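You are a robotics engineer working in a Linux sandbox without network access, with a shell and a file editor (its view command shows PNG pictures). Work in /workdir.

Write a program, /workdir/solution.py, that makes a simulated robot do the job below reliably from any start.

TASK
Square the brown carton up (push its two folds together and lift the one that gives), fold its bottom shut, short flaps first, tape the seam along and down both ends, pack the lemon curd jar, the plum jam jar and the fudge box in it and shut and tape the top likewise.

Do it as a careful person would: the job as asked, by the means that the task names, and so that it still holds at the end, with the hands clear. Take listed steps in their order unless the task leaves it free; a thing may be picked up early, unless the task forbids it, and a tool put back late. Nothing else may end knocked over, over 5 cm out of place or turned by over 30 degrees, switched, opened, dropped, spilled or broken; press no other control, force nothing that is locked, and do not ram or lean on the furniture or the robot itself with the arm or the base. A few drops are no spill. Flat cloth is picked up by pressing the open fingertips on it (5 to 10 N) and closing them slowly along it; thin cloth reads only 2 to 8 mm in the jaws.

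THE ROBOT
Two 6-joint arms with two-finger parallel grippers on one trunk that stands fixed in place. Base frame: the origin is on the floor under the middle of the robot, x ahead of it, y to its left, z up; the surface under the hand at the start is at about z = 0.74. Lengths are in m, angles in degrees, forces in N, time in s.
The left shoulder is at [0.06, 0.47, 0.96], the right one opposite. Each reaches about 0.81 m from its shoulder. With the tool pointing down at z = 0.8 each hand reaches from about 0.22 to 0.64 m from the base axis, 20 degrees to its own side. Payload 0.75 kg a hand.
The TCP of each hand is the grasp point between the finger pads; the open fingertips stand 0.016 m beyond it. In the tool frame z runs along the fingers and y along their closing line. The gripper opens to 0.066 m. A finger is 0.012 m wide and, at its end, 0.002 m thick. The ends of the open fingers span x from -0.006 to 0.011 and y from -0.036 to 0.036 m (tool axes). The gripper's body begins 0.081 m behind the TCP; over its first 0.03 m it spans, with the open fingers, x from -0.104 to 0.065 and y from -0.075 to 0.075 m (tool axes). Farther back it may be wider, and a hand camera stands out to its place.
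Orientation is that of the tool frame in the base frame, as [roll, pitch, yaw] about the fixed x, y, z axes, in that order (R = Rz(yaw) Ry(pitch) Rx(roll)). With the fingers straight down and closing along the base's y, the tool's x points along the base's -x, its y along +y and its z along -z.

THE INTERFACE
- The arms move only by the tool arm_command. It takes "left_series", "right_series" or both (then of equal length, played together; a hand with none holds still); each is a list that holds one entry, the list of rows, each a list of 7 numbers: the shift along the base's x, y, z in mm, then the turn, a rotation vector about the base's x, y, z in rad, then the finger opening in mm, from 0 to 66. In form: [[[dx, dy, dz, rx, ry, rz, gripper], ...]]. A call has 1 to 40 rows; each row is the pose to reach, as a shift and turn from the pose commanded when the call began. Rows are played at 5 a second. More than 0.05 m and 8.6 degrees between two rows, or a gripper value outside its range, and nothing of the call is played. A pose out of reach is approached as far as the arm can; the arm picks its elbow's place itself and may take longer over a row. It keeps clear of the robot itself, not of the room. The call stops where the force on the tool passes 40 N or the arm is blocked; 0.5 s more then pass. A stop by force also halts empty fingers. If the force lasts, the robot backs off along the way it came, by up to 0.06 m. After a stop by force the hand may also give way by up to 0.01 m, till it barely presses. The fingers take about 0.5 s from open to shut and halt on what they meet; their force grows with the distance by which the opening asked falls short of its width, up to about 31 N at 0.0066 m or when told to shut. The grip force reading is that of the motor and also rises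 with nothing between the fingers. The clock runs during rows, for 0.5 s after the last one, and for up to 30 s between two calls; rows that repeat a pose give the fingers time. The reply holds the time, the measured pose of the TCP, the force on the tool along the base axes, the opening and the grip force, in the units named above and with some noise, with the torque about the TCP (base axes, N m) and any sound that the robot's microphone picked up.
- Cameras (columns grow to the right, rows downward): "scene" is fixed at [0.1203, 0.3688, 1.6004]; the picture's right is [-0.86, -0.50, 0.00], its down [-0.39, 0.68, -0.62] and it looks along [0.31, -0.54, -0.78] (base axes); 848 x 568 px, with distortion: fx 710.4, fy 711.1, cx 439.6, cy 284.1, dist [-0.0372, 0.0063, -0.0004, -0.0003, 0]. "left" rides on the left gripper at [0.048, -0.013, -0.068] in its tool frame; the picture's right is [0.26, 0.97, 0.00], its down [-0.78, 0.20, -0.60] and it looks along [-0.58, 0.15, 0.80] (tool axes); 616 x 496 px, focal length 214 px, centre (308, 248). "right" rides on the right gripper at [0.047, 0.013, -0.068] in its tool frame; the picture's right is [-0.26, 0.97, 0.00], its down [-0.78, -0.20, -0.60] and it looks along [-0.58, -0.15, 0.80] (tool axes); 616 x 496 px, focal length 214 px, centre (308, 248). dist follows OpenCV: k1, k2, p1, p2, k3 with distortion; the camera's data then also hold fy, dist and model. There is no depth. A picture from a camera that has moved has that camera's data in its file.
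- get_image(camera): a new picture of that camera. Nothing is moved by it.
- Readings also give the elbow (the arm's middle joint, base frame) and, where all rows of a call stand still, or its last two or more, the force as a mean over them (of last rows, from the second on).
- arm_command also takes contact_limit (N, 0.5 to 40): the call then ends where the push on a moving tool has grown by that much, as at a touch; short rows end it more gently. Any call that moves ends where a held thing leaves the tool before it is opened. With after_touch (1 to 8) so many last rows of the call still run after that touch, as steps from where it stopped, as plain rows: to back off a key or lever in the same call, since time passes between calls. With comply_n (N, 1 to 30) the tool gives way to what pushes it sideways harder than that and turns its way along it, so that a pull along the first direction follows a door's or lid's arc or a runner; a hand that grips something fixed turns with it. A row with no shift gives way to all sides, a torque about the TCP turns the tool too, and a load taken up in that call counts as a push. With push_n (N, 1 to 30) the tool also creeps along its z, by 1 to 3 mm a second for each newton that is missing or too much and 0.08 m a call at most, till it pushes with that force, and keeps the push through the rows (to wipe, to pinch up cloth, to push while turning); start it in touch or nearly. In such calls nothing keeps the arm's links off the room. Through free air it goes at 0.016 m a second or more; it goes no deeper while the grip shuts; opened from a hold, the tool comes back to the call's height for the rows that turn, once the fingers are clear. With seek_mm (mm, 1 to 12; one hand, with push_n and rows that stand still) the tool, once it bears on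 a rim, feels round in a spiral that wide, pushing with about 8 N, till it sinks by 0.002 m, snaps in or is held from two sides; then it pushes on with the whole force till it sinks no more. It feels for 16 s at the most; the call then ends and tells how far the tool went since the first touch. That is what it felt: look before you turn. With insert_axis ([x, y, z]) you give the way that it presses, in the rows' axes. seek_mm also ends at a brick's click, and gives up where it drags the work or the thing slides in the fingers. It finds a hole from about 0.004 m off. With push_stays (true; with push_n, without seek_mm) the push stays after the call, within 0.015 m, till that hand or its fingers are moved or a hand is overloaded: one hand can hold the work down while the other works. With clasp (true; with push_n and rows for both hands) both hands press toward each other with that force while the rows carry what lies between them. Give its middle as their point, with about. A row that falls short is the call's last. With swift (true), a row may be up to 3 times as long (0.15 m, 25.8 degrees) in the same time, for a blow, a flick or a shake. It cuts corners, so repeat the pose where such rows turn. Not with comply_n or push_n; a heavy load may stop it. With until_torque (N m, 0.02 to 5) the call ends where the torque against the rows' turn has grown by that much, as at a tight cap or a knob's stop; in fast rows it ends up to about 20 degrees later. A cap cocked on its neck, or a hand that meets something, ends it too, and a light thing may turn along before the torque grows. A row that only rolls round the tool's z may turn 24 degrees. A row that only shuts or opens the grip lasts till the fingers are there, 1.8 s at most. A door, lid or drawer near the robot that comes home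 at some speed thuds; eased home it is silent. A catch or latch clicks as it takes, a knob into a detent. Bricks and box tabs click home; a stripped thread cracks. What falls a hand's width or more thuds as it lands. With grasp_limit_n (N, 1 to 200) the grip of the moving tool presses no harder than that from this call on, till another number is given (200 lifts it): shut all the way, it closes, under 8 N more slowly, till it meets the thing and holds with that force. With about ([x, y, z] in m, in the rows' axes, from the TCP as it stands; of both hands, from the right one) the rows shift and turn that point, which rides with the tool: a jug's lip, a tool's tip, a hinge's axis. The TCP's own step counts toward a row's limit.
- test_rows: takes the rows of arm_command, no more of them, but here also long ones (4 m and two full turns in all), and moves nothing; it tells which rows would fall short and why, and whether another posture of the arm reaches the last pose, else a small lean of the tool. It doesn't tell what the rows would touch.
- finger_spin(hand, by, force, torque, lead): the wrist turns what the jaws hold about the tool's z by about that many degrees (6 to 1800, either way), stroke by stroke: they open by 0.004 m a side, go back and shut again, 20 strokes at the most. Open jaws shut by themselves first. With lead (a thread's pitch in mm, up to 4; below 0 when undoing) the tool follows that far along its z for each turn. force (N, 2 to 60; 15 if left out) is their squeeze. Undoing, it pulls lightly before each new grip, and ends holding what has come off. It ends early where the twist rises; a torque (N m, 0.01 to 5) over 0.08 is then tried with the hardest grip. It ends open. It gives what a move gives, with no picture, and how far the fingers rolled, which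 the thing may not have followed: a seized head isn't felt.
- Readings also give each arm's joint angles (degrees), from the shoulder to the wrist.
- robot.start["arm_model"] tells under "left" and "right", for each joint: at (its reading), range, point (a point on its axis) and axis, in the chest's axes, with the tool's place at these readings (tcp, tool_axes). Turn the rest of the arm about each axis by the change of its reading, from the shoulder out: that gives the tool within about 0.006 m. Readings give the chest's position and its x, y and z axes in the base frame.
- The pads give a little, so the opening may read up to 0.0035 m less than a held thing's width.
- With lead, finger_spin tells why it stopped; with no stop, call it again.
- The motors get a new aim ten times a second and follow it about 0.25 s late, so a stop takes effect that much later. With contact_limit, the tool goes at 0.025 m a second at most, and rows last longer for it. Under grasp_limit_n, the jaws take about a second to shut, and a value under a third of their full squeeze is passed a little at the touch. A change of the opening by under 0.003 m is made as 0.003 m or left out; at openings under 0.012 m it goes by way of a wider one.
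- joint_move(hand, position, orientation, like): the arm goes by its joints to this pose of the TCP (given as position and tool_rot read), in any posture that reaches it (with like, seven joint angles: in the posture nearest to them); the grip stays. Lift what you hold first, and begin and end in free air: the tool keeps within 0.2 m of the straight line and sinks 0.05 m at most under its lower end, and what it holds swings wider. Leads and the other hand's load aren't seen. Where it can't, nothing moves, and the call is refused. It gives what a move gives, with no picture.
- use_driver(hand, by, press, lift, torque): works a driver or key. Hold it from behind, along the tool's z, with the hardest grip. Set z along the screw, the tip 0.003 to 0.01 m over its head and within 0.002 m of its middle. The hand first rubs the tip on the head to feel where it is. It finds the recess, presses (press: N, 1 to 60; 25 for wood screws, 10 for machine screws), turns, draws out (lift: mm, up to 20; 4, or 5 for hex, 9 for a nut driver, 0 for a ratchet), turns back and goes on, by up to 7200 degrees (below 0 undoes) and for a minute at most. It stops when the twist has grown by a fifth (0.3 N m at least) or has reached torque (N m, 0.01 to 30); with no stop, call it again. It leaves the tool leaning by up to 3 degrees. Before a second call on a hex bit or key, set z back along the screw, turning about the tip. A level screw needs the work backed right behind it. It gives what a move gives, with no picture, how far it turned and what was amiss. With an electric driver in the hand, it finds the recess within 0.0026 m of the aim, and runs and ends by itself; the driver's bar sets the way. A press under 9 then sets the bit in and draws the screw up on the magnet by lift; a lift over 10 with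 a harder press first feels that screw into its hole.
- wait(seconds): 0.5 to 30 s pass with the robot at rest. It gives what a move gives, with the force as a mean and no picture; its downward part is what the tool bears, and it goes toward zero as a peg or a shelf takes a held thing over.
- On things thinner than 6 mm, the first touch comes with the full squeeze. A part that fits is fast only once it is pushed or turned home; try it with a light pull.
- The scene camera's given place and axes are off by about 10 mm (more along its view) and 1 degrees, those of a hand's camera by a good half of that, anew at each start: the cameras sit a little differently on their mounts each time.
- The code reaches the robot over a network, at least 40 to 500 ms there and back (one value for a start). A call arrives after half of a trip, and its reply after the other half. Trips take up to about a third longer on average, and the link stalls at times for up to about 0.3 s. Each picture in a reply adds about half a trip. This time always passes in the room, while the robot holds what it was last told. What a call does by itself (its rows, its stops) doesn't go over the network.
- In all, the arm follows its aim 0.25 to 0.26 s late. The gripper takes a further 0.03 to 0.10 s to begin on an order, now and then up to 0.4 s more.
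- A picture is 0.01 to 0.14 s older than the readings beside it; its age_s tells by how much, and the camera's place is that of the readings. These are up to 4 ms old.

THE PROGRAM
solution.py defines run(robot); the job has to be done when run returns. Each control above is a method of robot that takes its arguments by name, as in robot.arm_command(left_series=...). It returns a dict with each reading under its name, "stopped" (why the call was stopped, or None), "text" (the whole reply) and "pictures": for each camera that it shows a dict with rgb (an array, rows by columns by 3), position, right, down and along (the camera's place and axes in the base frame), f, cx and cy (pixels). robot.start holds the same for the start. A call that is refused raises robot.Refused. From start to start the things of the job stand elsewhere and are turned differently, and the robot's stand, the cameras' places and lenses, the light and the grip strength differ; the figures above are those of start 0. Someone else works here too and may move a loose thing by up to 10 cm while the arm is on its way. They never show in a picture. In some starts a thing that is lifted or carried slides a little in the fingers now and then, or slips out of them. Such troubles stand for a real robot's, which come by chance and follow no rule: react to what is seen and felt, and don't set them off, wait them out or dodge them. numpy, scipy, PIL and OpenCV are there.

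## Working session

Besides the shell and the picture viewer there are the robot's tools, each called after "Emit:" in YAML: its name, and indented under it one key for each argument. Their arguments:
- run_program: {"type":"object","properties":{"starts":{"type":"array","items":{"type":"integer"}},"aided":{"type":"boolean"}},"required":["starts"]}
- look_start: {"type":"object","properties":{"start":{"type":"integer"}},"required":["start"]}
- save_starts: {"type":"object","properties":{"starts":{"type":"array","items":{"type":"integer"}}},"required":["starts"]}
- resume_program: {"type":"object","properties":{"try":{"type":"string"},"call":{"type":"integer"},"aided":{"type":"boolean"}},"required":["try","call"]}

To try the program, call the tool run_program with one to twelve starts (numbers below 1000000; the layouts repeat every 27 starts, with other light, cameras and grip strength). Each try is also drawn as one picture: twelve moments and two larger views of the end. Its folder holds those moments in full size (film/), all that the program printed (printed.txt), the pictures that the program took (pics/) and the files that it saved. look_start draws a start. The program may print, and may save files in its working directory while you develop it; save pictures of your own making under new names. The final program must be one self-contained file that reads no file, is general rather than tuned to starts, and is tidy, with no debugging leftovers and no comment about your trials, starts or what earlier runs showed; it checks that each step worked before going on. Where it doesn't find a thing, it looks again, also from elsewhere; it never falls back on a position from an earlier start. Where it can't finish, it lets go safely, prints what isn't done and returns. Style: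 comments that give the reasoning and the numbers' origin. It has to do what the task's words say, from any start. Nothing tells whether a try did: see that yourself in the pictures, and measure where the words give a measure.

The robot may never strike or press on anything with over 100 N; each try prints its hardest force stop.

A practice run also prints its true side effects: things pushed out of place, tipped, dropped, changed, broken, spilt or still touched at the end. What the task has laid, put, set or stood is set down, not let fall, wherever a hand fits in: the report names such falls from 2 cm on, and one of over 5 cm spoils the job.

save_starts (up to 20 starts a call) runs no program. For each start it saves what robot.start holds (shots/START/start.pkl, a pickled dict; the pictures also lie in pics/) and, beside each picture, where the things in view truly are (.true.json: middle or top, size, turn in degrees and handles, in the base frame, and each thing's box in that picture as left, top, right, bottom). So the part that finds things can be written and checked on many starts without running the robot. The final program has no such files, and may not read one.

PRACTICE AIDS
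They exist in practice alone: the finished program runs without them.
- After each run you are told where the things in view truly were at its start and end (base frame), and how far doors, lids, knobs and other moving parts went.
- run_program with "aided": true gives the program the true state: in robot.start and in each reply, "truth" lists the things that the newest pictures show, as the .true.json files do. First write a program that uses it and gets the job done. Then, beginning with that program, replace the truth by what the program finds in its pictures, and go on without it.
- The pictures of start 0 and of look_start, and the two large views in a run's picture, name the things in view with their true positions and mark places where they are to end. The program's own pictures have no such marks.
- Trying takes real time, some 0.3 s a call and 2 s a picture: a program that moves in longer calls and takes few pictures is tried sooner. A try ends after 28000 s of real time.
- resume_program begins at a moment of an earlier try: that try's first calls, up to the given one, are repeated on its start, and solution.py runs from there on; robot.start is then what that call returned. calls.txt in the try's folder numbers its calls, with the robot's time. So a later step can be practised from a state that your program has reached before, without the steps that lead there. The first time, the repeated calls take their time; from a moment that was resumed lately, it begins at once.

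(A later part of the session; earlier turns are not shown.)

```bash
cd /workdir && cat src/c_things.py && sed -n 1,420p src/d_job.py
```

```text
# ---------------------------------------------------------------- the things

# The carton, from hinge to hinge, and the height of its upper long hinges when it stands on its
# top flaps or on its taped bottom. The short flaps hinge one thickness of card lower.
LENGTH, WIDTH, WALL, FLAP, CARD = 0.21, 0.15, 0.096, 0.075, 0.0035
BOTTOM_UP, UPRIGHT = 0.9125, 0.837
SHORT_MOMENT, LONG_MOMENT = 0.14, 0.22    # N m to fold a flap, from the wrists' readings
# Each good's place in the carton for the TCP, along and across, and how far the tool is tipped.
PACKING = {"fudge box": (-0.046, 0, 26), "lemon curd jar": (-0.006, 0.034, 0),
           "plum jam jar": (-0.006, -0.034, 0)}
FUDGE_GRIP = 10    # N: the card box bears about 25 N, less than the fingers' full squeeze
# The gun's axes: x from handle to roller, z up as it lies on the table, from its middle.
GUN_GRIP, ROLLER = np.array([-0.05, -0.0174, -0.004]), np.array([0.141, -0.05, 0])
GUN_WEIGHT, PAD_STIFFNESS = 5, 14    # N, and N m/rad with which the pads resist its twisting


class Thing:
    """A rigid thing: where its middle is and how it is turned."""

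    def __init__(self, centre, axes, size=(0, 0, 0)):
        self.size = np.array(size, float)
        self.move_to(centre, axes)

    def move_to(self, centre, axes):
        """`axes` is a rotation matrix, or the yaw of a thing that is level."""
        self.centre = np.array(centre, float)
        self.axes = about(Z, axes) if np.isscalar(axes) else axes
        self.yaw = yaw_of(self.axes[:, 0])
        self.u, self.n = heading(self.yaw), heading(self.yaw + 90)

    def carry(self, before, pose):
        """Where a pose goes when it rides along from the thing `before` to this one."""
        turn = self.axes @ before.axes.T
        return self.centre + turn @ (pose[0] - before.centre), turn @ pose[1]


class Good(Thing):
    @property
    def round(self):
        return self.size[0] == self.size[1]

    @property
    def width(self):
        return self.size[1]

    @property
    def top(self):
        return self.centre[2] + self.size[2] / 2

    def closing_yaws(self):
        return range(0, 360, 15) if self.round else (self.yaw + 90, self.yaw - 90)

    def turn_from(self, other):
        return 0 if self.round else wrap(self.yaw - other.yaw, 180)


class Carton(Thing):
    def distance(self, place):
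        """How far a place on the table is from the flat blank."""
        local = self.axes.T @ (level(place) - level(self.centre)) - WIDTH / 2 * X
        return np.linalg.norm(np.maximum(np.abs(local) - ((LENGTH + WIDTH) / 2, WALL / 2 + FLAP, 0), 0))


# ---------------------------------------------------------------- the job

CLEAR = 0.99    # fingertips at this height pass over the carton with its flaps up (0.99 bottom up)
# Out of the other arm's way, with the fingers down.
REST = {hand: (np.array([0.30, 0.42 * side, 1.04]), frame(-Z, Y), 66) for hand, side in SIDE.items()}
# Where the carton lies to be squared (the middle of its lower long wall): both arms reach its
# folds, and the right hand has 0.13 m between its fold and the nearest place of the gun.
SQUARING_PLACE, SQUARING_YAW = np.array([0.40, -0.03, 0]), -90
# Where it stands while both hands crease the bottom's short flaps.
CREASING_PLACE = np.array([0.41, -0.08, 0])
# Where it stands for taping and packing. With the seam at this yaw the right arm stays short
# of its full stretch and of its straight wrist all along the strip.
WORK_PLACE, WORK_YAW = np.array([0.39, -0.09, 0]), -25


def hand_outline():
    """Points on the open gripper, in tool axes: fingers, their rail, the camera and its mount."""
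    points = []
    for z, x, y in ((0.016, 0.011, 0.036), (-0.015, 0.019, 0.049), (-0.045, 0.027, 0.062),
                    (-0.065, 0.027, 0.075)):
        points += [(a * x, b * y, z) for a in (-1, 0, 1) for b in (-1, 1)]
    for x, z in ((0.06, -0.065), (-0.06, -0.09), (-0.115, -0.09), (-0.115, -0.13)):
        points += [(x, y, z) for y in (-0.03, 0, 0.03)]
    return np.array(points)


def clearance(pose, others):
    """How far the gripper stays from the table, the leaflet and the other goods."""
    points = pose[0] + hand_outline() @ pose[1].T
    gaps = [points[6:, 2].min() - TABLE]
    for other in others:
        local = np.abs((points - other.centre) @ other.axes) - other.size / 2
        gaps.append(np.linalg.norm(np.maximum(local, 0), axis=1).min())
    return min(gaps)


class Job:
    def __init__(self, robot):
        self.arms = Arms(robot)
        self.eyes = Eyes(self.arms)

    # ------------------------------------------------------------ the goods

    def best_grip(self, hand, good, others, tilts=range(-70, 71, 10)):
        """The grip that has the most room and the least tilt; or None.

        The fingers close level, across the fudge box or the jar, and take it near its top so
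        that the hand stays high in the carton. Tilting about the closing line adds reach.
        """
        best = None
        for yaw in good.closing_yaws():
            for tilt in tilts:
                R = about(heading(yaw), tilt) @ frame(-Z, heading(yaw))
                pose = level(good.centre, good.top - 0.008 - 0.00015 * abs(tilt)), R
                margin = comfort(hand, pose, raised(pose, 0.05), raised(pose, 0.1))
                if margin < 6:
                    continue
                room = clearance(pose, others)
                score = (2000 * min(room, 0.025) + 4 * min(margin, 12) - abs(tilt)
                         - abs(inverse(hand, *pose)[6]) / 20)
                if room > 0.004 and (best is None or score > best[0]):
                    best = score, pose

    def best_put(self, hand, good, pose, place, others):
        """How a good that is held by this grip had best stand at a place; or None. It is turned
        as suits this arm and, after the left hand, the right one that takes it next."""
        choices = []
        for yaw in range(0, 360, 15):
            there = Good(level(place, good.centre[2]), yaw, good.size)
            goal = there.carry(good, pose)
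            margin = comfort(hand, goal, raised(goal, 0.05), raised(goal, 0.1))
            if margin >= 8 and clearance(goal, others) > 0.004:
                wrist = np.abs(inverse(hand, *goal) - inverse(hand, *pose))[4:].sum()
                choices.append((wrist / 30 - min(margin, 15), yaw, there))
        for _, _, there in sorted(choices):
            if hand == "right" or self.best_grip("right", there, others, range(-40, 41, 10)):
                return there
            if good.round:
                break
        return None

    def pick(self, hand, name, pose):
        """Takes a good and lifts it over the others. Returns the pose that the hand took it in."""
        arms, good = self.arms, self.eyes.goods[name]
        grip = pose[0] - good.centre
        arms.swing(**{hand: (*raised(pose, 0.1), 66)})
        seen = self.eyes.good(name, hand)
        if np.linalg.norm(seen.centre - good.centre) > 0.03:
            raise Trouble(f"the {name} is not where it was")
        R = about(Z, seen.turn_from(good)) @ pose[1]
        arms.go(0.1, **{hand: (seen.centre + grip + 0.04 * Z, R)})
        seen = self.eyes.good(name, hand)
        pose = seen.centre + grip, about(Z, seen.turn_from(good)) @ pose[1]
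        arms.settle(**{hand: raised(pose, 0.035)})
        arms.shift(0.08, **{hand: -0.035 * Z})
        arms.settle(1, **{hand: pose})
        arms.grip(hand, 200 if seen.round else FUDGE_GRIP)
        if abs(arms.width(hand) - 1000 * seen.width) > 7:
            raise Trouble(f"the fingers missed the {name}")
        pose = arms.pose(hand)
        arms.shift(0.1, **{hand: 0.1 * Z})
        return pose

    def put(self, hand, pose):
        """Sets down what the hand holds, from above this pose, and lifts the hand clear."""
        arms = self.arms
        arms.go(0.12, **{hand: raised(pose, 0.02)})
        arms.settle(1, **{hand: raised(pose, 0.02)})
        arms.shift(0.04, **{hand: -0.026 * Z})
        arms.release(hand)
        arms.shift(0.12, **{hand: 0.1 * Z})

    def move_good(self, hand, name, pose, there):
        """Carries a good to a free place on the table."""
        self.make_way(hand)
        pose = self.pick(hand, name, pose)
        goal = there.carry(self.eyes.goods[name], pose)
        self.arms.swing(**{hand: raised(goal, 0.1)})
        self.put(hand, goal)
        self.eyes.goods[name] = there
        self.eyes.good(name, hand)

    def draw_nearer(self, name):
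        """Draws the fudge box toward the robot under the left fingertips' pads."""
        arms, good = self.arms, self.eyes.goods[name]
        ahead = unit(level(good.centre - shoulder("left")))
        top = level(good.centre, good.top)
        R = max((slanted(about(Z, yaw) @ ahead, dip, True) for yaw in range(-40, 41, 10) for dip in (45, 55)),
                key=lambda R: comfort("left", (top, R), (top + 0.1 * Z, R), (top - 0.08 * X, R)))
        self.make_way("left")
        arms.swing(left=(*touching("left", top + 0.1 * Z, R, PAD_EDGE), 25))
        good = self.eyes.good(name, "left")
        top = level(good.centre, good.top)
        arms.go(0.1, left=touching("left", top + 0.02 * Z, R, PAD_EDGE))
        arms.go(0.05, left=[touching("left", top - way * X, R, PAD_EDGE, -5 * Z) for way in (0, 0.08)])
        arms.shift(left=0.12 * Z)
        good.move_to(good.centre - 0.08 * X, good.axes)
        self.eyes.good(name, "left")

    def others(self, name):
        return [good for key, good in self.eyes.goods.items() if key != name]

    def handover_places(self, name):
        """Free places beside the carton, the nearest to the right arm first. The table reaches
        0.04 m past x = 0.33 and y = 0.085, and as far left as any good has stood."""
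        places = [np.array([x, y, 0]) for x in np.arange(0.33, 0.5, 0.02)
                  for y in np.arange(max(0.085, self.leftmost - 0.01), -0.08, -0.02)]
        free = [place for place in places if self.eyes.carton.distance(place) > 0.055
                and all(np.linalg.norm(level(other.centre) - place) > 0.1 for other in self.others(name))]
        return sorted(free, key=lambda place: np.linalg.norm(place - shoulder("right")))

    def plan_move(self, name, store):
        """The hand, the grip and the place for a good's next move toward the store; or None."""
        good, others = self.eyes.goods[name], self.others(name)
        for hand, places in (("right", [store]), ("left", self.handover_places(name))):
            pose = self.best_grip(hand, good, others)
            for place in places if pose else ():
                there = self.best_put(hand, good, pose, place, others)
                if there:
                    return hand, name, pose, there
        return None

    def clear_goods(self):
        """Stands the goods beyond the gun, where the right hand can take them from above."""
        goods = self.eyes.goods
        self.leftmost = max(good.centre[1] for good in goods.values())
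        beyond = self.eyes.gun.centre[1] - 0.2
        stores = [np.array([x, beyond - y, 0]) for x, y in ((0.36, 0.11), (0.47, 0), (0.36, 0))]
        for _ in range(10):
            waiting = sorted((name for name in goods if goods[name].centre[1] > beyond + 0.1),
                             key=lambda name: np.linalg.norm(goods[name].centre - shoulder("right")))
            if not waiting:
                return
            plan = next(filter(None, (self.plan_move(name, stores[3 - len(waiting)]) for name in waiting)), None)
            if plan:
                self.move_good(*plan)
            elif "fudge box" in waiting:
                self.draw_nearer("fudge box")
            else:
                break
        raise Trouble("no hand can take the " + " or the ".join(waiting))

    def make_way(self, hand):
        """Takes the other hand to its own side."""
        other = "left" if hand == "right" else "right"
        if self.arms.aim(other)[0][1] * SIDE[other] < 0.35:
            self.arms.swing(**{other: REST[other]})

    # ------------------------------------------------------------ squaring

    def slide_flat(self):
        """Slides the flat carton under the right fingertips' pads, which grip it better than
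        the table does, to where it is squared."""
        arms, eyes = self.arms, self.eyes
        for _ in range(4):
            flat = eyes.carton
            turn = wrap(SQUARING_YAW - flat.yaw)
            if np.linalg.norm(level(flat.centre) - SQUARING_PLACE) < 0.025 and abs(turn) < 8:
                return
            self.make_way("right")
            # The middle of the whole flat blank lies half a short wall right of its lower wall's.
            start = level(flat.centre + WIDTH / 2 * flat.u, TABLE + 0.011)
            goal = level(SQUARING_PLACE + WIDTH / 2 * heading(SQUARING_YAW), start[2])
            R = max((slanted(heading(yaw), 70, True) for yaw in range(0, 360, 15)), key=lambda R: comfort(
                "right", (start, R), (start + 0.14 * Z, R), (goal + 0.14 * Z, about(Z, turn) @ R)))
            arms.swing(right=(*touching("right", start + 0.12 * Z, R, PAD_EDGE), 66))
            arms.go(0.12, right=touching("right", start + 0.015 * Z, R, PAD_EDGE))
            arms.go(0.05, right=touching("right", start, R, PAD_EDGE, -7 * Z))
            # It leaves the gun's side before it turns much.
            drag = 3 * unit(goal - start)
            arms.go(0.08, 20, right=[touching("right", start + f * (goal - start), about(Z, f * f * turn) @ R,
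                                              PAD_EDGE, f * drag - 7 * Z) for f in (0.25, 0.5, 0.75, 1)])
            p, R = arms.pose("right")
            arms.go(0.1, right=[(p, R), (p + 0.14 * Z, R)])
            flat.move_to(goal - WIDTH / 2 * heading(SQUARING_YAW), SQUARING_YAW)
            eyes.flat("right")
        raise Trouble("the flat carton does not come to where it can be squared")

    def square_up(self, opening=12):
        """Pushes the two folds together, lifts the right one and takes it well past square,
        since card springs back to about two thirds of the angle that it was folded to.

        The push opens the blank only if it acts within a millimetre or two of both folds' inner
        corners, 0.0035 and 0.009 m above the table. No arm here is that exact, so each lower
        fingertip rests on the table and the right hand's `opening` sets the upper one's height.
        """
        arms, eyes = self.arms, self.eyes
        edges = {"left": 0.002, "right": 0.002 + opening / 2000}    # of the upper fingers, from TIP

        def poses(left, right, left_force=0 * Z, right_force=0 * Z):
            u = eyes.carton.u
            return {"left": (*touching("left", left, frame(u * sind(38) - Z * cosd(38), -Z),
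                                       TIP - edges["left"] * Y, left_force), 0),
                    "right": (*touching("right", right, frame(-u * sind(38) - Z * cosd(38), Z),
                                        TIP + edges["right"] * Y, right_force), opening)}

        def folds():
            flat = eyes.carton
            hinge = level(flat.centre + LENGTH / 2 * flat.u, TABLE + CARD)
            return (flat.u, level(hinge - LENGTH * flat.u, TABLE + 2 * edges["left"] * sind(38)), hinge,
                    level(hinge + WIDTH * flat.u, TABLE + 2 * edges["right"] * sind(38)))

        u, left, hinge, right = folds()
        arms.swing(**poses(left - 0.01 * u + 0.1 * Z, right + 0.01 * u + 0.1 * Z))
        eyes.flat("left", "right")
        u, left, hinge, right = folds()
        outside = left - 0.014 * u, right + 0.014 * u
        arms.go(0.12, **poses(*(place + 0.02 * Z for place in outside)))
        arms.go(0.04, **poses(*outside, -6 * Z, -6 * Z))
        for hand, pose in poses(*outside).items():
            shift, turn = arms.error[hand]
            arms.error[hand] = shift + (pose[0][2] - arms.pose(hand)[0][2]) * Z, turn

        def arc(angle):
            return hinge + WIDTH * (u * cosd(angle) + Z * sind(angle))

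        def pushing(*steps):
            arms.go(0.05, **together([poses(left, arc(angle) if angle else right, push * u - 4 * Z,
                                            push * unit(left - arc(angle)) - 4 * Z * (angle == 0))
                                      for angle, push in steps]))
            return np.linalg.norm(arms.pose("left")[0] - arms.pose("right")[0])

        # The blank gives at about 10 N; below that it only tips up whole. Opened by 30 degrees,
        # its folds are 0.012 m nearer each other.
        span = pushing((0, 0), (0, 13))
        if not any(pushing((10, push), (20, push), (30, push - 4)) < span - 0.006 for push in (15, 21)):
            raise Trouble("the flat carton does not open")
        # The push that holds the fold on the fingertip falls as the carton opens.
        pushing((45, 6), (60, 5), (75, 4), (86, 3))
        # From here on the right hand presses down, and the left one gets out of the wall's way.
        arms.go(0.05, **poses(left, arc(86), 2 * u, -4 * Z - 3 * u))
        arms.go(0.12, left=[poses(left + away, right)["left"] for away in
                            (0.01 * Z - 0.02 * u, 0.1 * Z - 0.04 * u, 0.22 * Z - 0.15 * u)])
        way = [poses(left, arc(a), right_force=4 * unit(hinge - arc(a)) - 2 * u) for a in (95, 105)]
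        arms.go(0.07, right=together(way)["right"])
        # The walls stop at 135 degrees, and the fingertip then stays behind its arc.
        for angle in (115, 125, 131, 137, 143, 149):
            arms.go(0.07, right=poses(left, arc(angle), right_force=-7 * Z - 1.5 * u)["right"])
            if angle > 125 and arms.pose("right")[0][2] > poses(left, arc(angle))["right"][0][2] + 0.008:
                break
        arms.go(0.07, right=[poses(left, arc(a) + h * Z)["right"] for a, h in
                             ((130, 0.01), (120, 0.01), (105, 0.01), (90, 0.01), (80, 0.03), (70, 0.1))])

    # ------------------------------------------------------------ turning it over

    def clasp(self, point, axis, half, camera, tilt, gap=0.0, force=0.0):
        """Both hands on opposite walls, `half` either side of a point; `axis` points left.

        The shut left fingers are the pivot and the open right ones turn the carton: three
        points, which all bear. Each tool leans so that its pads touch, not its plastic.
        `camera` is the side of the right hand that its camera is on.
        """
        z = axis * cosd(tilt) + camera * sind(tilt)
        right = frame(z, np.cross(z, camera))
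        return {"left": touching("left", point + (half + gap) * axis, slanted(-axis, 35, False),
                                 PAD_EDGE, -force * axis),
                "right": touching("right", point - (half + gap) * axis, right, PAD_EDGE, force * axis)}

    def turn_over(self, state, half, opening, take, put, turn, tilts):
        """Clasps the carton, turns it about the line between the hands and sets it down.

        `take` is a function of the seen carton that gives the point to clasp, the clasp's axis
        and the right camera's side; `put` holds the point and the axis at the end.
        """
        arms, squeeze = self.arms, 6
        point, axis, camera = take(self.eyes.carton)
        over = self.clasp(level(point, 1.0), axis, half, camera, tilts[0], 0.07)
        arms.swing(left=(*over["left"], 0), right=(*over["right"], opening))
        arms.go(0.15, **self.clasp(point + 0.03 * Z, axis, half, camera, tilts[0], 0.07))
        point, axis, camera = take(self.eyes.box(state, "left", "right"))
        arms.go(0.08, **together([self.clasp(point, axis, half, camera, tilts[0], gap) for gap in (0.03, 0)]))
        arms.go(0.05, **self.clasp(point, axis, half, camera, tilts[0], force=squeeze))
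        arms.go(0.06, **self.clasp(point + 0.04 * Z, axis, half, camera, tilts[0], force=squeeze))
        self.eyes.check_lifted(state)
        # At this height the corner farthest from the axis, 0.18 m, clears the table.
        high, goal = level(put[0], TABLE + 0.21), put[1]
        camera = about(Z, yaw_of(goal) - yaw_of(axis)) @ camera
        way = [self.clasp(high, goal, half, about(goal, a) @ camera, tilts[0], force=squeeze)
               for a in np.linspace(0, turn, abs(turn) // 8 + 1)]
        camera = about(goal, turn) @ camera
        low = put[0] + 0.015 * Z
        way += [self.clasp(high + f * (low - high), goal, half, camera, tilts[0] + f * (tilts[1] - tilts[0]),
                           force=squeeze) for f in (0.25, 0.5, 0.75, 1)]
        arms.go(0.1, **together(way))
        arms.go(0.04, **self.clasp(put[0] - 0.008 * Z, goal, half, camera, tilts[1], force=squeeze))
        arms.go(0.05, **self.clasp(put[0] + 0.005 * Z, goal, half, camera, tilts[1], 0.03))
        arms.go(0.15, **self.clasp(level(put[0], CLEAR), goal, half, camera, tilts[1], 0.07))

    def stand_bottom_up(self):
        """A quarter turn by the end walls brings the flaps that face the robot to the top."""
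        def take(box):
            return level(box.centre, TABLE + WIDTH / 2 + 0.005), -box.u, -Z
        put = level(CREASING_PLACE, BOTTOM_UP - WALL / 2), Y
        self.turn_over("lying", LENGTH / 2 + CARD, 46, take, put, 90, (15, 15))
        self.eyes.carton.move_to(CREASING_PLACE, -90)

    def stand_upright(self):
        """Half a turn by the long walls. The hands take them 0.028 m from the taped bottom, so
        that the camera's mount clears the table before, and the camera itself after. The right
        wrist starts 12 degrees back, so as to end short of its limit."""
        def take(box):
            return level(box.centre, BOTTOM_UP - 0.028), box.n, about(box.n, 12) @ Z
        put = level(WORK_PLACE, TABLE + 0.03), heading(WORK_YAW + 90)
        self.turn_over("taped", WIDTH / 2 + CARD, 66, take, put, -180, (7, 35))
        self.eyes.carton.move_to(WORK_PLACE, WORK_YAW)

    # ------------------------------------------------------------ the flaps

    def creasing(self, hand, top, inward, s, height, opening=66, push=0.0, press=0.0):
        """The inner fingertip at s from a short flap's hinge, the other one behind it. The tool
        leans along the hinge as far as the arm needs to reach."""
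        box = self.eyes.carton
        R = frame(-Z + 0.18 * inward + (0.15 if top == BOTTOM_UP else 0.55) * box.n, -box.u)
        point = level(box.centre, top - CARD + height) + (s - LENGTH / 2) * inward
        tip = TIP + Y * np.sign(R[:, 1] @ inward) * opening / 2000
        return (*touching(hand, point, R, tip, push * inward - press * Z), opening)

    @staticmethod
    def fold_arc(moment, angles=(0, 20, 45, 70, 90), radii=(0.056,) * 5):
        """Places (s, height) and forces (push, press) of a fingertip that folds a flap."""
        return [(r * sind(a), r * cosd(a) + 0.002, (moment / r * min(1, a / 20) + 1) * cosd(a),
                 (moment / r + 2) * sind(a)) for a, r in zip(angles, radii)]

    def crease(self, top, ends, holding=None):
        """Folds short flaps down and pinches them against their walls, so that they stay shut
        by themselves: a long flap jams on one that has sprung back by more than 9 degrees.

        `ends` gives each creasing hand's way into the carton. `holding(s, height, push, press)`
        is the left hand's pose where it folds the other flap just level and keeps it there.
        """
        arms = self.arms

        def poses(s, height, push=0.0, press=0.0, opening=66):
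            return {hand: self.creasing(hand, top, inward, s, height, opening, push, press)
                    for hand, inward in ends.items()}

        way = [(-0.025, 0.055, 0, 0)] + self.fold_arc(SHORT_MOMENT, radii=(0.055,) * 3 + (0.052, 0.045))
        arms.go(0.07, **together([dict(poses(*step), **({"left": holding(*step)} if holding else {}))
                                  for step in way]))
        arms.go(0.06, **poses(0.042, -0.028, press=6, opening=60))
        for s, opening in ((0.03, 40), (0.02, 26), (0.014, 19), (0.01, 14)):
            arms.go(0.03, hold=1, **poses(s, -0.028, press=6, opening=opening))
        arms.go(0.08, **poses(0.04, -0.022, press=4, opening=60))
        arms.go(0.15, **together([poses(0.04, 0.04), poses(-0.03, 0.11)]))

    def crease_bottom(self):
        arms = self.arms

        def ends():
            return {hand: side * self.eyes.carton.u for hand, side in SIDE.items()}
        arms.swing(**{h: self.creasing(h, BOTTOM_UP, inward, -0.04, 0.11) for h, inward in ends().items()})
        self.eyes.box("bottom up", "left", "right")
        self.crease(BOTTOM_UP, ends())
        self.eyes.box("creased", "left", "right")

    def turn_to_work_place(self):
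        """The right hand takes the near long flap and turns the carton by it."""
        arms = self.arms

        def way():
            box = self.eyes.carton
            turn = wrap(WORK_YAW + 3 - box.yaw, 180)    # the soft wrist leaves it 3 degrees short
            return [(level(box.centre + f * (WORK_PLACE - box.centre), BOTTOM_UP + 0.023)
                     - about(Z, f * turn) @ box.n * (WIDTH + CARD) / 2, about(Z, f * turn) @ frame(-Z, -box.n))
                    for f in np.linspace(0, 1, 10)]
        arms.swing(left=(np.array([0.38, 0.15, 1.05]), slanted(-Y, 40, True)),
                   right=(*raised(way()[0], 0.085), 50))
        self.eyes.box("creased", "right")
        arms.go(0.1, right=way()[0])
        arms.grip("right")
        arms.go(0.1, 30, right=way())
        arms.release("right", 30)
        arms.shift(right=0.09 * Z)
        self.eyes.carton.move_to(WORK_PLACE, WORK_YAW)

    def across(self, top, s, height, dip, push=0.0, press=0.0):
        """The left fingertips, side by side, at s from the left long flap's hinge. They stay on
        the near half of the carton, since the tape starts at the far end."""
        box = self.eyes.carton
```

```bash
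cd /workdir && sed -n 420,700p src/d_job.py
```

```text
        box = self.eyes.carton
        point = level(box.centre, top + height) + ((WIDTH + CARD) / 2 - s) * box.n - 0.04 * box.u
        return (*touching("left", point, slanted(-box.n, dip, True), PAD_EDGE, -push * box.n - press * Z), 50)

    def straddling(self, top, along, s, height, push=0.0, press=0.0):
        """The right hand's upper fingertip at s from the right long flap's hinge. When that flap
        is shut, the lower one lies on the wall and backs the carton against the left hand."""
        box = self.eyes.carton
        point = level(box.centre, top + height) + (s - (WIDTH + CARD) / 2) * box.n + along * box.u
        R = frame(box.n * cosd(50) - Z * sind(50), box.n)
        return (*touching("right", point, R, TIP + 0.033 * Y, push * box.n - press * Z), 66)

    def shut_long_flaps(self, top, along, lead_in, let_go):
        """Folds the right long flap while the left hand steadies the carton. That hand then lets
        go, folds the left one and slides on over the seam, to keep both down."""
        arms = self.arms
        arms.go(0.08, right=[self.straddling(top, along, *step) for step in
                             lead_in + self.fold_arc(LONG_MOMENT, radii=(0.058,) * 3 + (0.051, 0.05))])
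        let_go()
        arms.swing(left=self.across(top, lead_in[0][0] - 0.02, 0.1, 35))
        arms.go(0.08, left=[self.across(top, s, height, 35, push, press)
                            for s, height, push, press in lead_in + self.fold_arc(LONG_MOMENT)])
        arms.go(0.08, left=[self.across(top, 0.06, 0.008, 28, press=3), self.across(top, 0.097, 0.008, 24, press=3),
                            self.across(top, 0.097, 0.002, 24, press=15)])
        arms.go(right=[self.straddling(top, along, 0.02, 0.03), self.straddling(top, along, -0.06, 0.11)])

    def shut_bottom(self):
        """The empty carton would tip under the right hand's push, so the left one first holds it
        by its own flap."""
        arms = self.arms

        def clamp(height):
            box = self.eyes.carton
            point = level(box.centre, BOTTOM_UP + 0.025 + height) + (WIDTH + CARD) / 2 * box.n
            return point - (0.04 + 0.4 * height) * box.u, frame(-Z + 0.6 * box.u, -box.n)

        def let_go():
            arms.release("left", 30)
            arms.go(left=[clamp(0.08), (clamp(0.09)[0] + 0.05 * self.eyes.carton.n, clamp(0)[1])])

        arms.swing(left=(*clamp(0.085), 50), right=self.straddling(BOTTOM_UP, -0.04, -0.06, 0.11))
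        self.eyes.box("creased", "left", "right")
        arms.go(0.1, left=clamp(0))
        arms.grip("left")
        self.shut_long_flaps(BOTTOM_UP, -0.04, [(-0.03, 0.06, 0, 0)], let_go)

    def spread_long_flaps(self):
        """Folds both long top flaps outward at once; they rest 55 degrees out, which lets the
        gripper's camera and mount come down far enough to set the goods on the floor."""
        arms = self.arms

        def poses(s, height, push=0.0, press=0.0):
            box, out = self.eyes.carton, {}
            for hand, side in SIDE.items():
                R = frame(-Z + (0.45 * box.u - 0.55 * box.n if hand == "left" else 0.3 * box.n), box.n)
                point = level(box.centre, UPRIGHT + height) + (WIDTH / 2 + s) * side * box.n - 0.02 * box.u
                out[hand] = (*touching(hand, point, R, TIP - 0.033 * side * Y, push * side * box.n - press * Z), 66)
            return out
        arms.swing(**poses(-0.02, 0.14))
        self.eyes.box("upright", "left", "right")
        way = [(-0.02, 0.11), (-0.02, 0.055)] + self.fold_arc(LONG_MOMENT, (0, 20, 45, 70, 90, 105), (0.055,) * 6)
        way += [(0.055, 0.01), (0.04, 0.05), (0.03, 0.15)]
        arms.go(0.08, **together([poses(*step) for step in way]))
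        self.eyes.box("spread", "left", "right")

    def shut_top(self):
        """The goods leave room to crease only the far short flap; the left hand keeps the near one
        down, one fingertip by its hinge, until the right long flap lies over both."""
        arms = self.arms

        def holding(s, height, push=0.0, press=0.0):
            box = self.eyes.carton
            point = level(box.centre, UPRIGHT - CARD + height) + (1.2 * s - LENGTH / 2) * box.u + 0.035 * box.n
            return (*touching("left", point, slanted(-box.n, 70, True), PAD_EDGE - 0.024 * Y,
                              push * box.u - 1.5 * press * Z), 44)

        def let_go():
            arms.go(left=[holding(0.045, 0.04), holding(0.045, 0.14)])

        arms.swing(left=holding(-0.035, 0.14), right=self.creasing("right", UPRIGHT, -self.eyes.carton.u, -0.04, 0.14))
        self.eyes.box("spread", "left", "right")
        self.crease(UPRIGHT, {"right": -self.eyes.carton.u}, holding)
        arms.swing(right=self.straddling(UPRIGHT, 0.02, -0.1, 0.12))
        self.eyes.box("half shut", "right")
        self.shut_long_flaps(UPRIGHT, 0.02, [(-0.095, 0.025, 0, 0), (-0.045, 0.042, 2, 0)], let_go)

    # ------------------------------------------------------------ packing

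    def pack(self, name):
        """Puts a good in its place in the carton, with the fingers closing along its length.

        The fudge box goes across the near end, tipped so that the gripper's rail stays inside
        the flaps. The jars stand side by side next to it, short of the far flap's sweep.
        """
        arms, eyes = self.arms, self.eyes
        good = eyes.goods[name]
        pose = self.best_grip("right", good, self.others(name), [0])
        if not pose:
            raise Trouble(f"the right hand cannot take the {name} from above")
        self.make_way("right")
        depth = self.pick("right", name, pose)[0][2] - TABLE
        along, aside, tip = PACKING[name]

        def goal():
            box = eyes.carton
            R = about(box.n, tip) @ frame(-Z, -box.u)
            height = depth * cosd(tip) + good.width / 2 * sind(tip)
            return level(box.centre, TABLE + 2 * CARD + height) + along * box.u + aside * box.n, R
        arms.rise(CLEAR, ["right"])
        arms.swing(right=(level(goal()[0], CLEAR), goal()[1]))
        eyes.box("spread", "right")
        arms.go(0.1, right=raised(goal(), 0.11))
        arms.settle(right=raised(goal(), 0.11))
        arms.shift(0.08, right=-0.09 * Z)
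        arms.shift(0.04, right=-0.024 * Z)
        arms.release("right", 1000 * good.width + 8)
        arms.go(0.1, right=[raised(goal(), 0.1), (level(goal()[0], CLEAR), frame(-Z, -eyes.carton.u), 66)])
        eyes.check_packed(name)

    # ------------------------------------------------------------ the tape gun

    @staticmethod
    def gun_pose(gun, lean, skew):
        axes = about(Z, gun.yaw + skew)
        return gun.centre + gun.axes @ GUN_GRIP, axes @ frame(X * sind(lean) - Z * cosd(lean), -Y)

    def gun_way(self):
        """How far the tool leans toward the roller, and is turned off the handle's line.

        Lifted, the gun's weight turns it in the pads until it hangs 47 degrees from the fingers.
        So they lean as near to that as the wrist and the camera's mount (40 degrees) allow.
        """
        def score(way):
            pose = self.gun_pose(self.eyes.gun, *way)
            return min(comfort("right", pose, raised(pose, 0.04)), 12) + way[0] / 10 - abs(way[1]) / 3
        return max(((lean, skew) for lean in range(10, 41, 5) for skew in (0, -5, 5, -10, 10)), key=score)

    def over_gun(self, pose, height):
        """A pose above the gun, with the wrist on the same side of straight as for the grip."""
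        def tipped(angle):
            return pose[0] + height * Z, about(self.eyes.gun.n, angle) @ pose[1]
        return tipped(max(range(0, 31, 5), key=lambda a: min(comfort("right", tipped(a)), 12) - a / 100))

    def fetch_gun(self):
        """Takes the gun by the front of its handle."""
        arms, eyes = self.arms, self.eyes
        arms.swing(right=(*self.over_gun(self.gun_pose(eyes.gun, *self.gun_way()), 0.15), 56))
        eyes.gun_on_table()
        way = self.gun_way()
        arms.swing(right=raised(self.gun_pose(eyes.gun, *way), 0.04))
        eyes.gun_on_table()
        pose = self.gun_pose(eyes.gun, *way)
        arms.settle(right=raised(pose, 0.035))
        arms.shift(0.08, right=-0.035 * Z)
        arms.settle(1, right=pose)
        arms.grip("right")
        if not 17 < arms.width("right") < 28:
            raise Trouble("the fingers missed the gun's handle")
        arms.go(0.1, right=raised(pose, 0.04))
        arms.swing(right=self.over_gun(pose, 0.28))
        eyes.gun_in_hand()

    def return_gun(self):
        """Lays the gun down as it was taken: the roller first, then the handle."""
        arms, eyes = self.arms, self.eyes
        pose = self.gun_pose(eyes.gun, *self.gun_way())
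        arms.swing(right=swung("right", arms.aim("right"), yaw_of(pose[0] - shoulder("right"))))
        arms.swing(right=self.over_gun(pose, 0.28))
        arms.swing(right=raised(pose, 0.04))
        arms.shift(0.04, right=-0.046 * Z)
        arms.release("right", 50)
        arms.shift(0.1, right=0.046 * Z)
        arms.swing(right=self.over_gun(pose, 0.15))
        eyes.gun_on_table()

    def rolling(self, top, along, height, lean, push=0.0, press=0.0, aside=0.0):
        """The pose that has the roller's axis at a place in the seam's plane and the handle
        leaning toward the robot, with the gun's weight and a force at the roller made up for."""
        box, (offset, turn) = self.eyes.carton, self.eyes.gun_grip
        roller = level(box.centre, top + height) + along * box.u + aside * box.n
        ahead = box.u * sind(lean) - Z * cosd(lean)
        axes = np.column_stack([ahead, np.cross(-box.n, ahead), -box.n])
        centre = roller - axes @ ROLLER
        R = axes @ turn.T
        p, force = centre - R @ offset, push * box.u - press * Z
        moment = np.cross(roller - p, force) + np.cross(centre - p, GUN_WEIGHT * Z)
        R = from_vector(box.n * (moment @ box.n) / PAD_STIFFNESS) @ R
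        return loaded("right", p, R, force + GUN_WEIGHT * Z, moment)

    def roller(self, top):
        """Where the roller's axis is: along the seam, aside of it and above it."""
        box, (offset, turn), (p, R) = self.eyes.carton, self.eyes.gun_grip, self.arms.pose("right")
        return box.axes.T @ (p + R @ (offset + turn @ ROLLER) - level(box.centre, top))

    def tape(self, top, state):
        """One strip: up the far wall, along the seam and down the near wall."""
        arms, eyes = self.arms, self.eyes
        wall, radius = LENGTH / 2 + CARD / 2 + 0.0125, 0.0125

        def roll(*step, **more):
            arms.go(0.04, right=self.rolling(top, *step, **more))

        def steer(along, height, lean):
            """Brings the free roller to a place by the readings; returns the command's lead."""
            lead = np.zeros(3)
            for _ in range(4):
                roll(along + lead[0], height + lead[2], lean, aside=lead[1])
                miss = (along, 0, height) - self.roller(top)
                if np.abs(miss).max() < 0.004:
                    break
                lead += 0.8 * miss
            return lead

        arms.go(left=self.across(top, 0.097, 0, 24, press=15))
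        # The gun is turned to its work out on the right, where it meets nothing.
        beside = self.rolling(top, 0.15, 0.03, 10, aside=-0.1)
        arms.swing(right=swung("right", beside, -10))
        arms.swing(right=beside)
        arms.go(0.1, right=self.rolling(top, 0.15, -0.03, 10))
        eyes.gun_and_box(state)
        steer(wall + 0.012, -0.052, 10)
        # The tape's end takes only under about 5 N; after that a light push keeps it laying.
        for height, push, lift in ((-0.052, 3.5, 0), (-0.04, 3.5, 2), (-0.02, 1.5, 2), (0, 1.5, 2)):
            roll(wall, height, 10, -push, -lift)
        # Tape is not laid across a gap, so the roller lands just behind each edge.
        roll(wall, 0.018, 12, -1.5)
        lead = steer(LENGTH / 2 - 0.004, radius + 0.005, 15)
        roll(LENGTH / 2 - 0.004 + lead[0], radius, 15, 0, 4)
        roll(0.04, radius, 25, -2.5, 4)
        roll(0.04, radius, 25, 0, 3)
        # The tape now holds the flaps, so the left hand can get off the seam.
        arms.go(0.08, left=[self.across(top, 0.095, 0.02, 24), self.across(top, 0.02, 0.02, 24),
                            self.across(top, 0.02, 0, 24, press=14)])
        roll(-0.02, radius, 38, -2.5, 4)
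        roll(-0.05, radius, 48, -2.5, 4)
        sag = self.roller(top)[2] - radius
        # At 58 degrees the gun's side plate clears the edge with the roller 0.06 m down the wall.
        roll(-0.105, radius, 58, -2.5, 4)
        lead = steer(-wall - 0.01, sag - 0.01, 58)
        for height, press in ((-0.01, 0), (-0.025, 2), (-0.04, 2), (-0.055, 2)):
            roll(-wall + lead[0], height + sag + lead[2], 58, 4, press)
        # Tipping the gun toward the wall brings the blade onto the tape.
        for lean in (46, 40, 35, 30):
            roll(-wall + lead[0], sag + lead[2] - 0.055, lean, 1)
            if "snap" in arms.sounds[-1:]:
                break
        arms.go(0.08, right=[self.rolling(top, -0.16, -0.02, 45), self.rolling(top, -0.19, 0.08, 45),
                             self.rolling(top, -0.05, 0.12, 30, aside=-0.2)])
        arms.go(left=[self.across(top, 0.02, 0.04, 24), self.across(top, -0.05, 0.13, 30)])

    # ------------------------------------------------------------ the whole

    def work(self):
        arms, eyes = self.arms, self.eyes
        eyes.survey()
        self.clear_goods()
        self.slide_flat()
        self.square_up()
        eyes.box("lying", "left", "right")
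        self.stand_bottom_up()
        self.crease_bottom()
        self.turn_to_work_place()
        self.shut_bottom()
        self.fetch_gun()
        self.tape(BOTTOM_UP + 0.002, "taped")
        self.return_gun()
        self.stand_upright()
        self.spread_long_flaps()
        for name in PACKING:
            self.pack(name)
        self.shut_top()
        self.fetch_gun()
        self.tape(UPRIGHT + 0.002, "shut")
        self.return_gun()
        arms.swing(**REST)


def run(robot):
    Job(robot).work()
```

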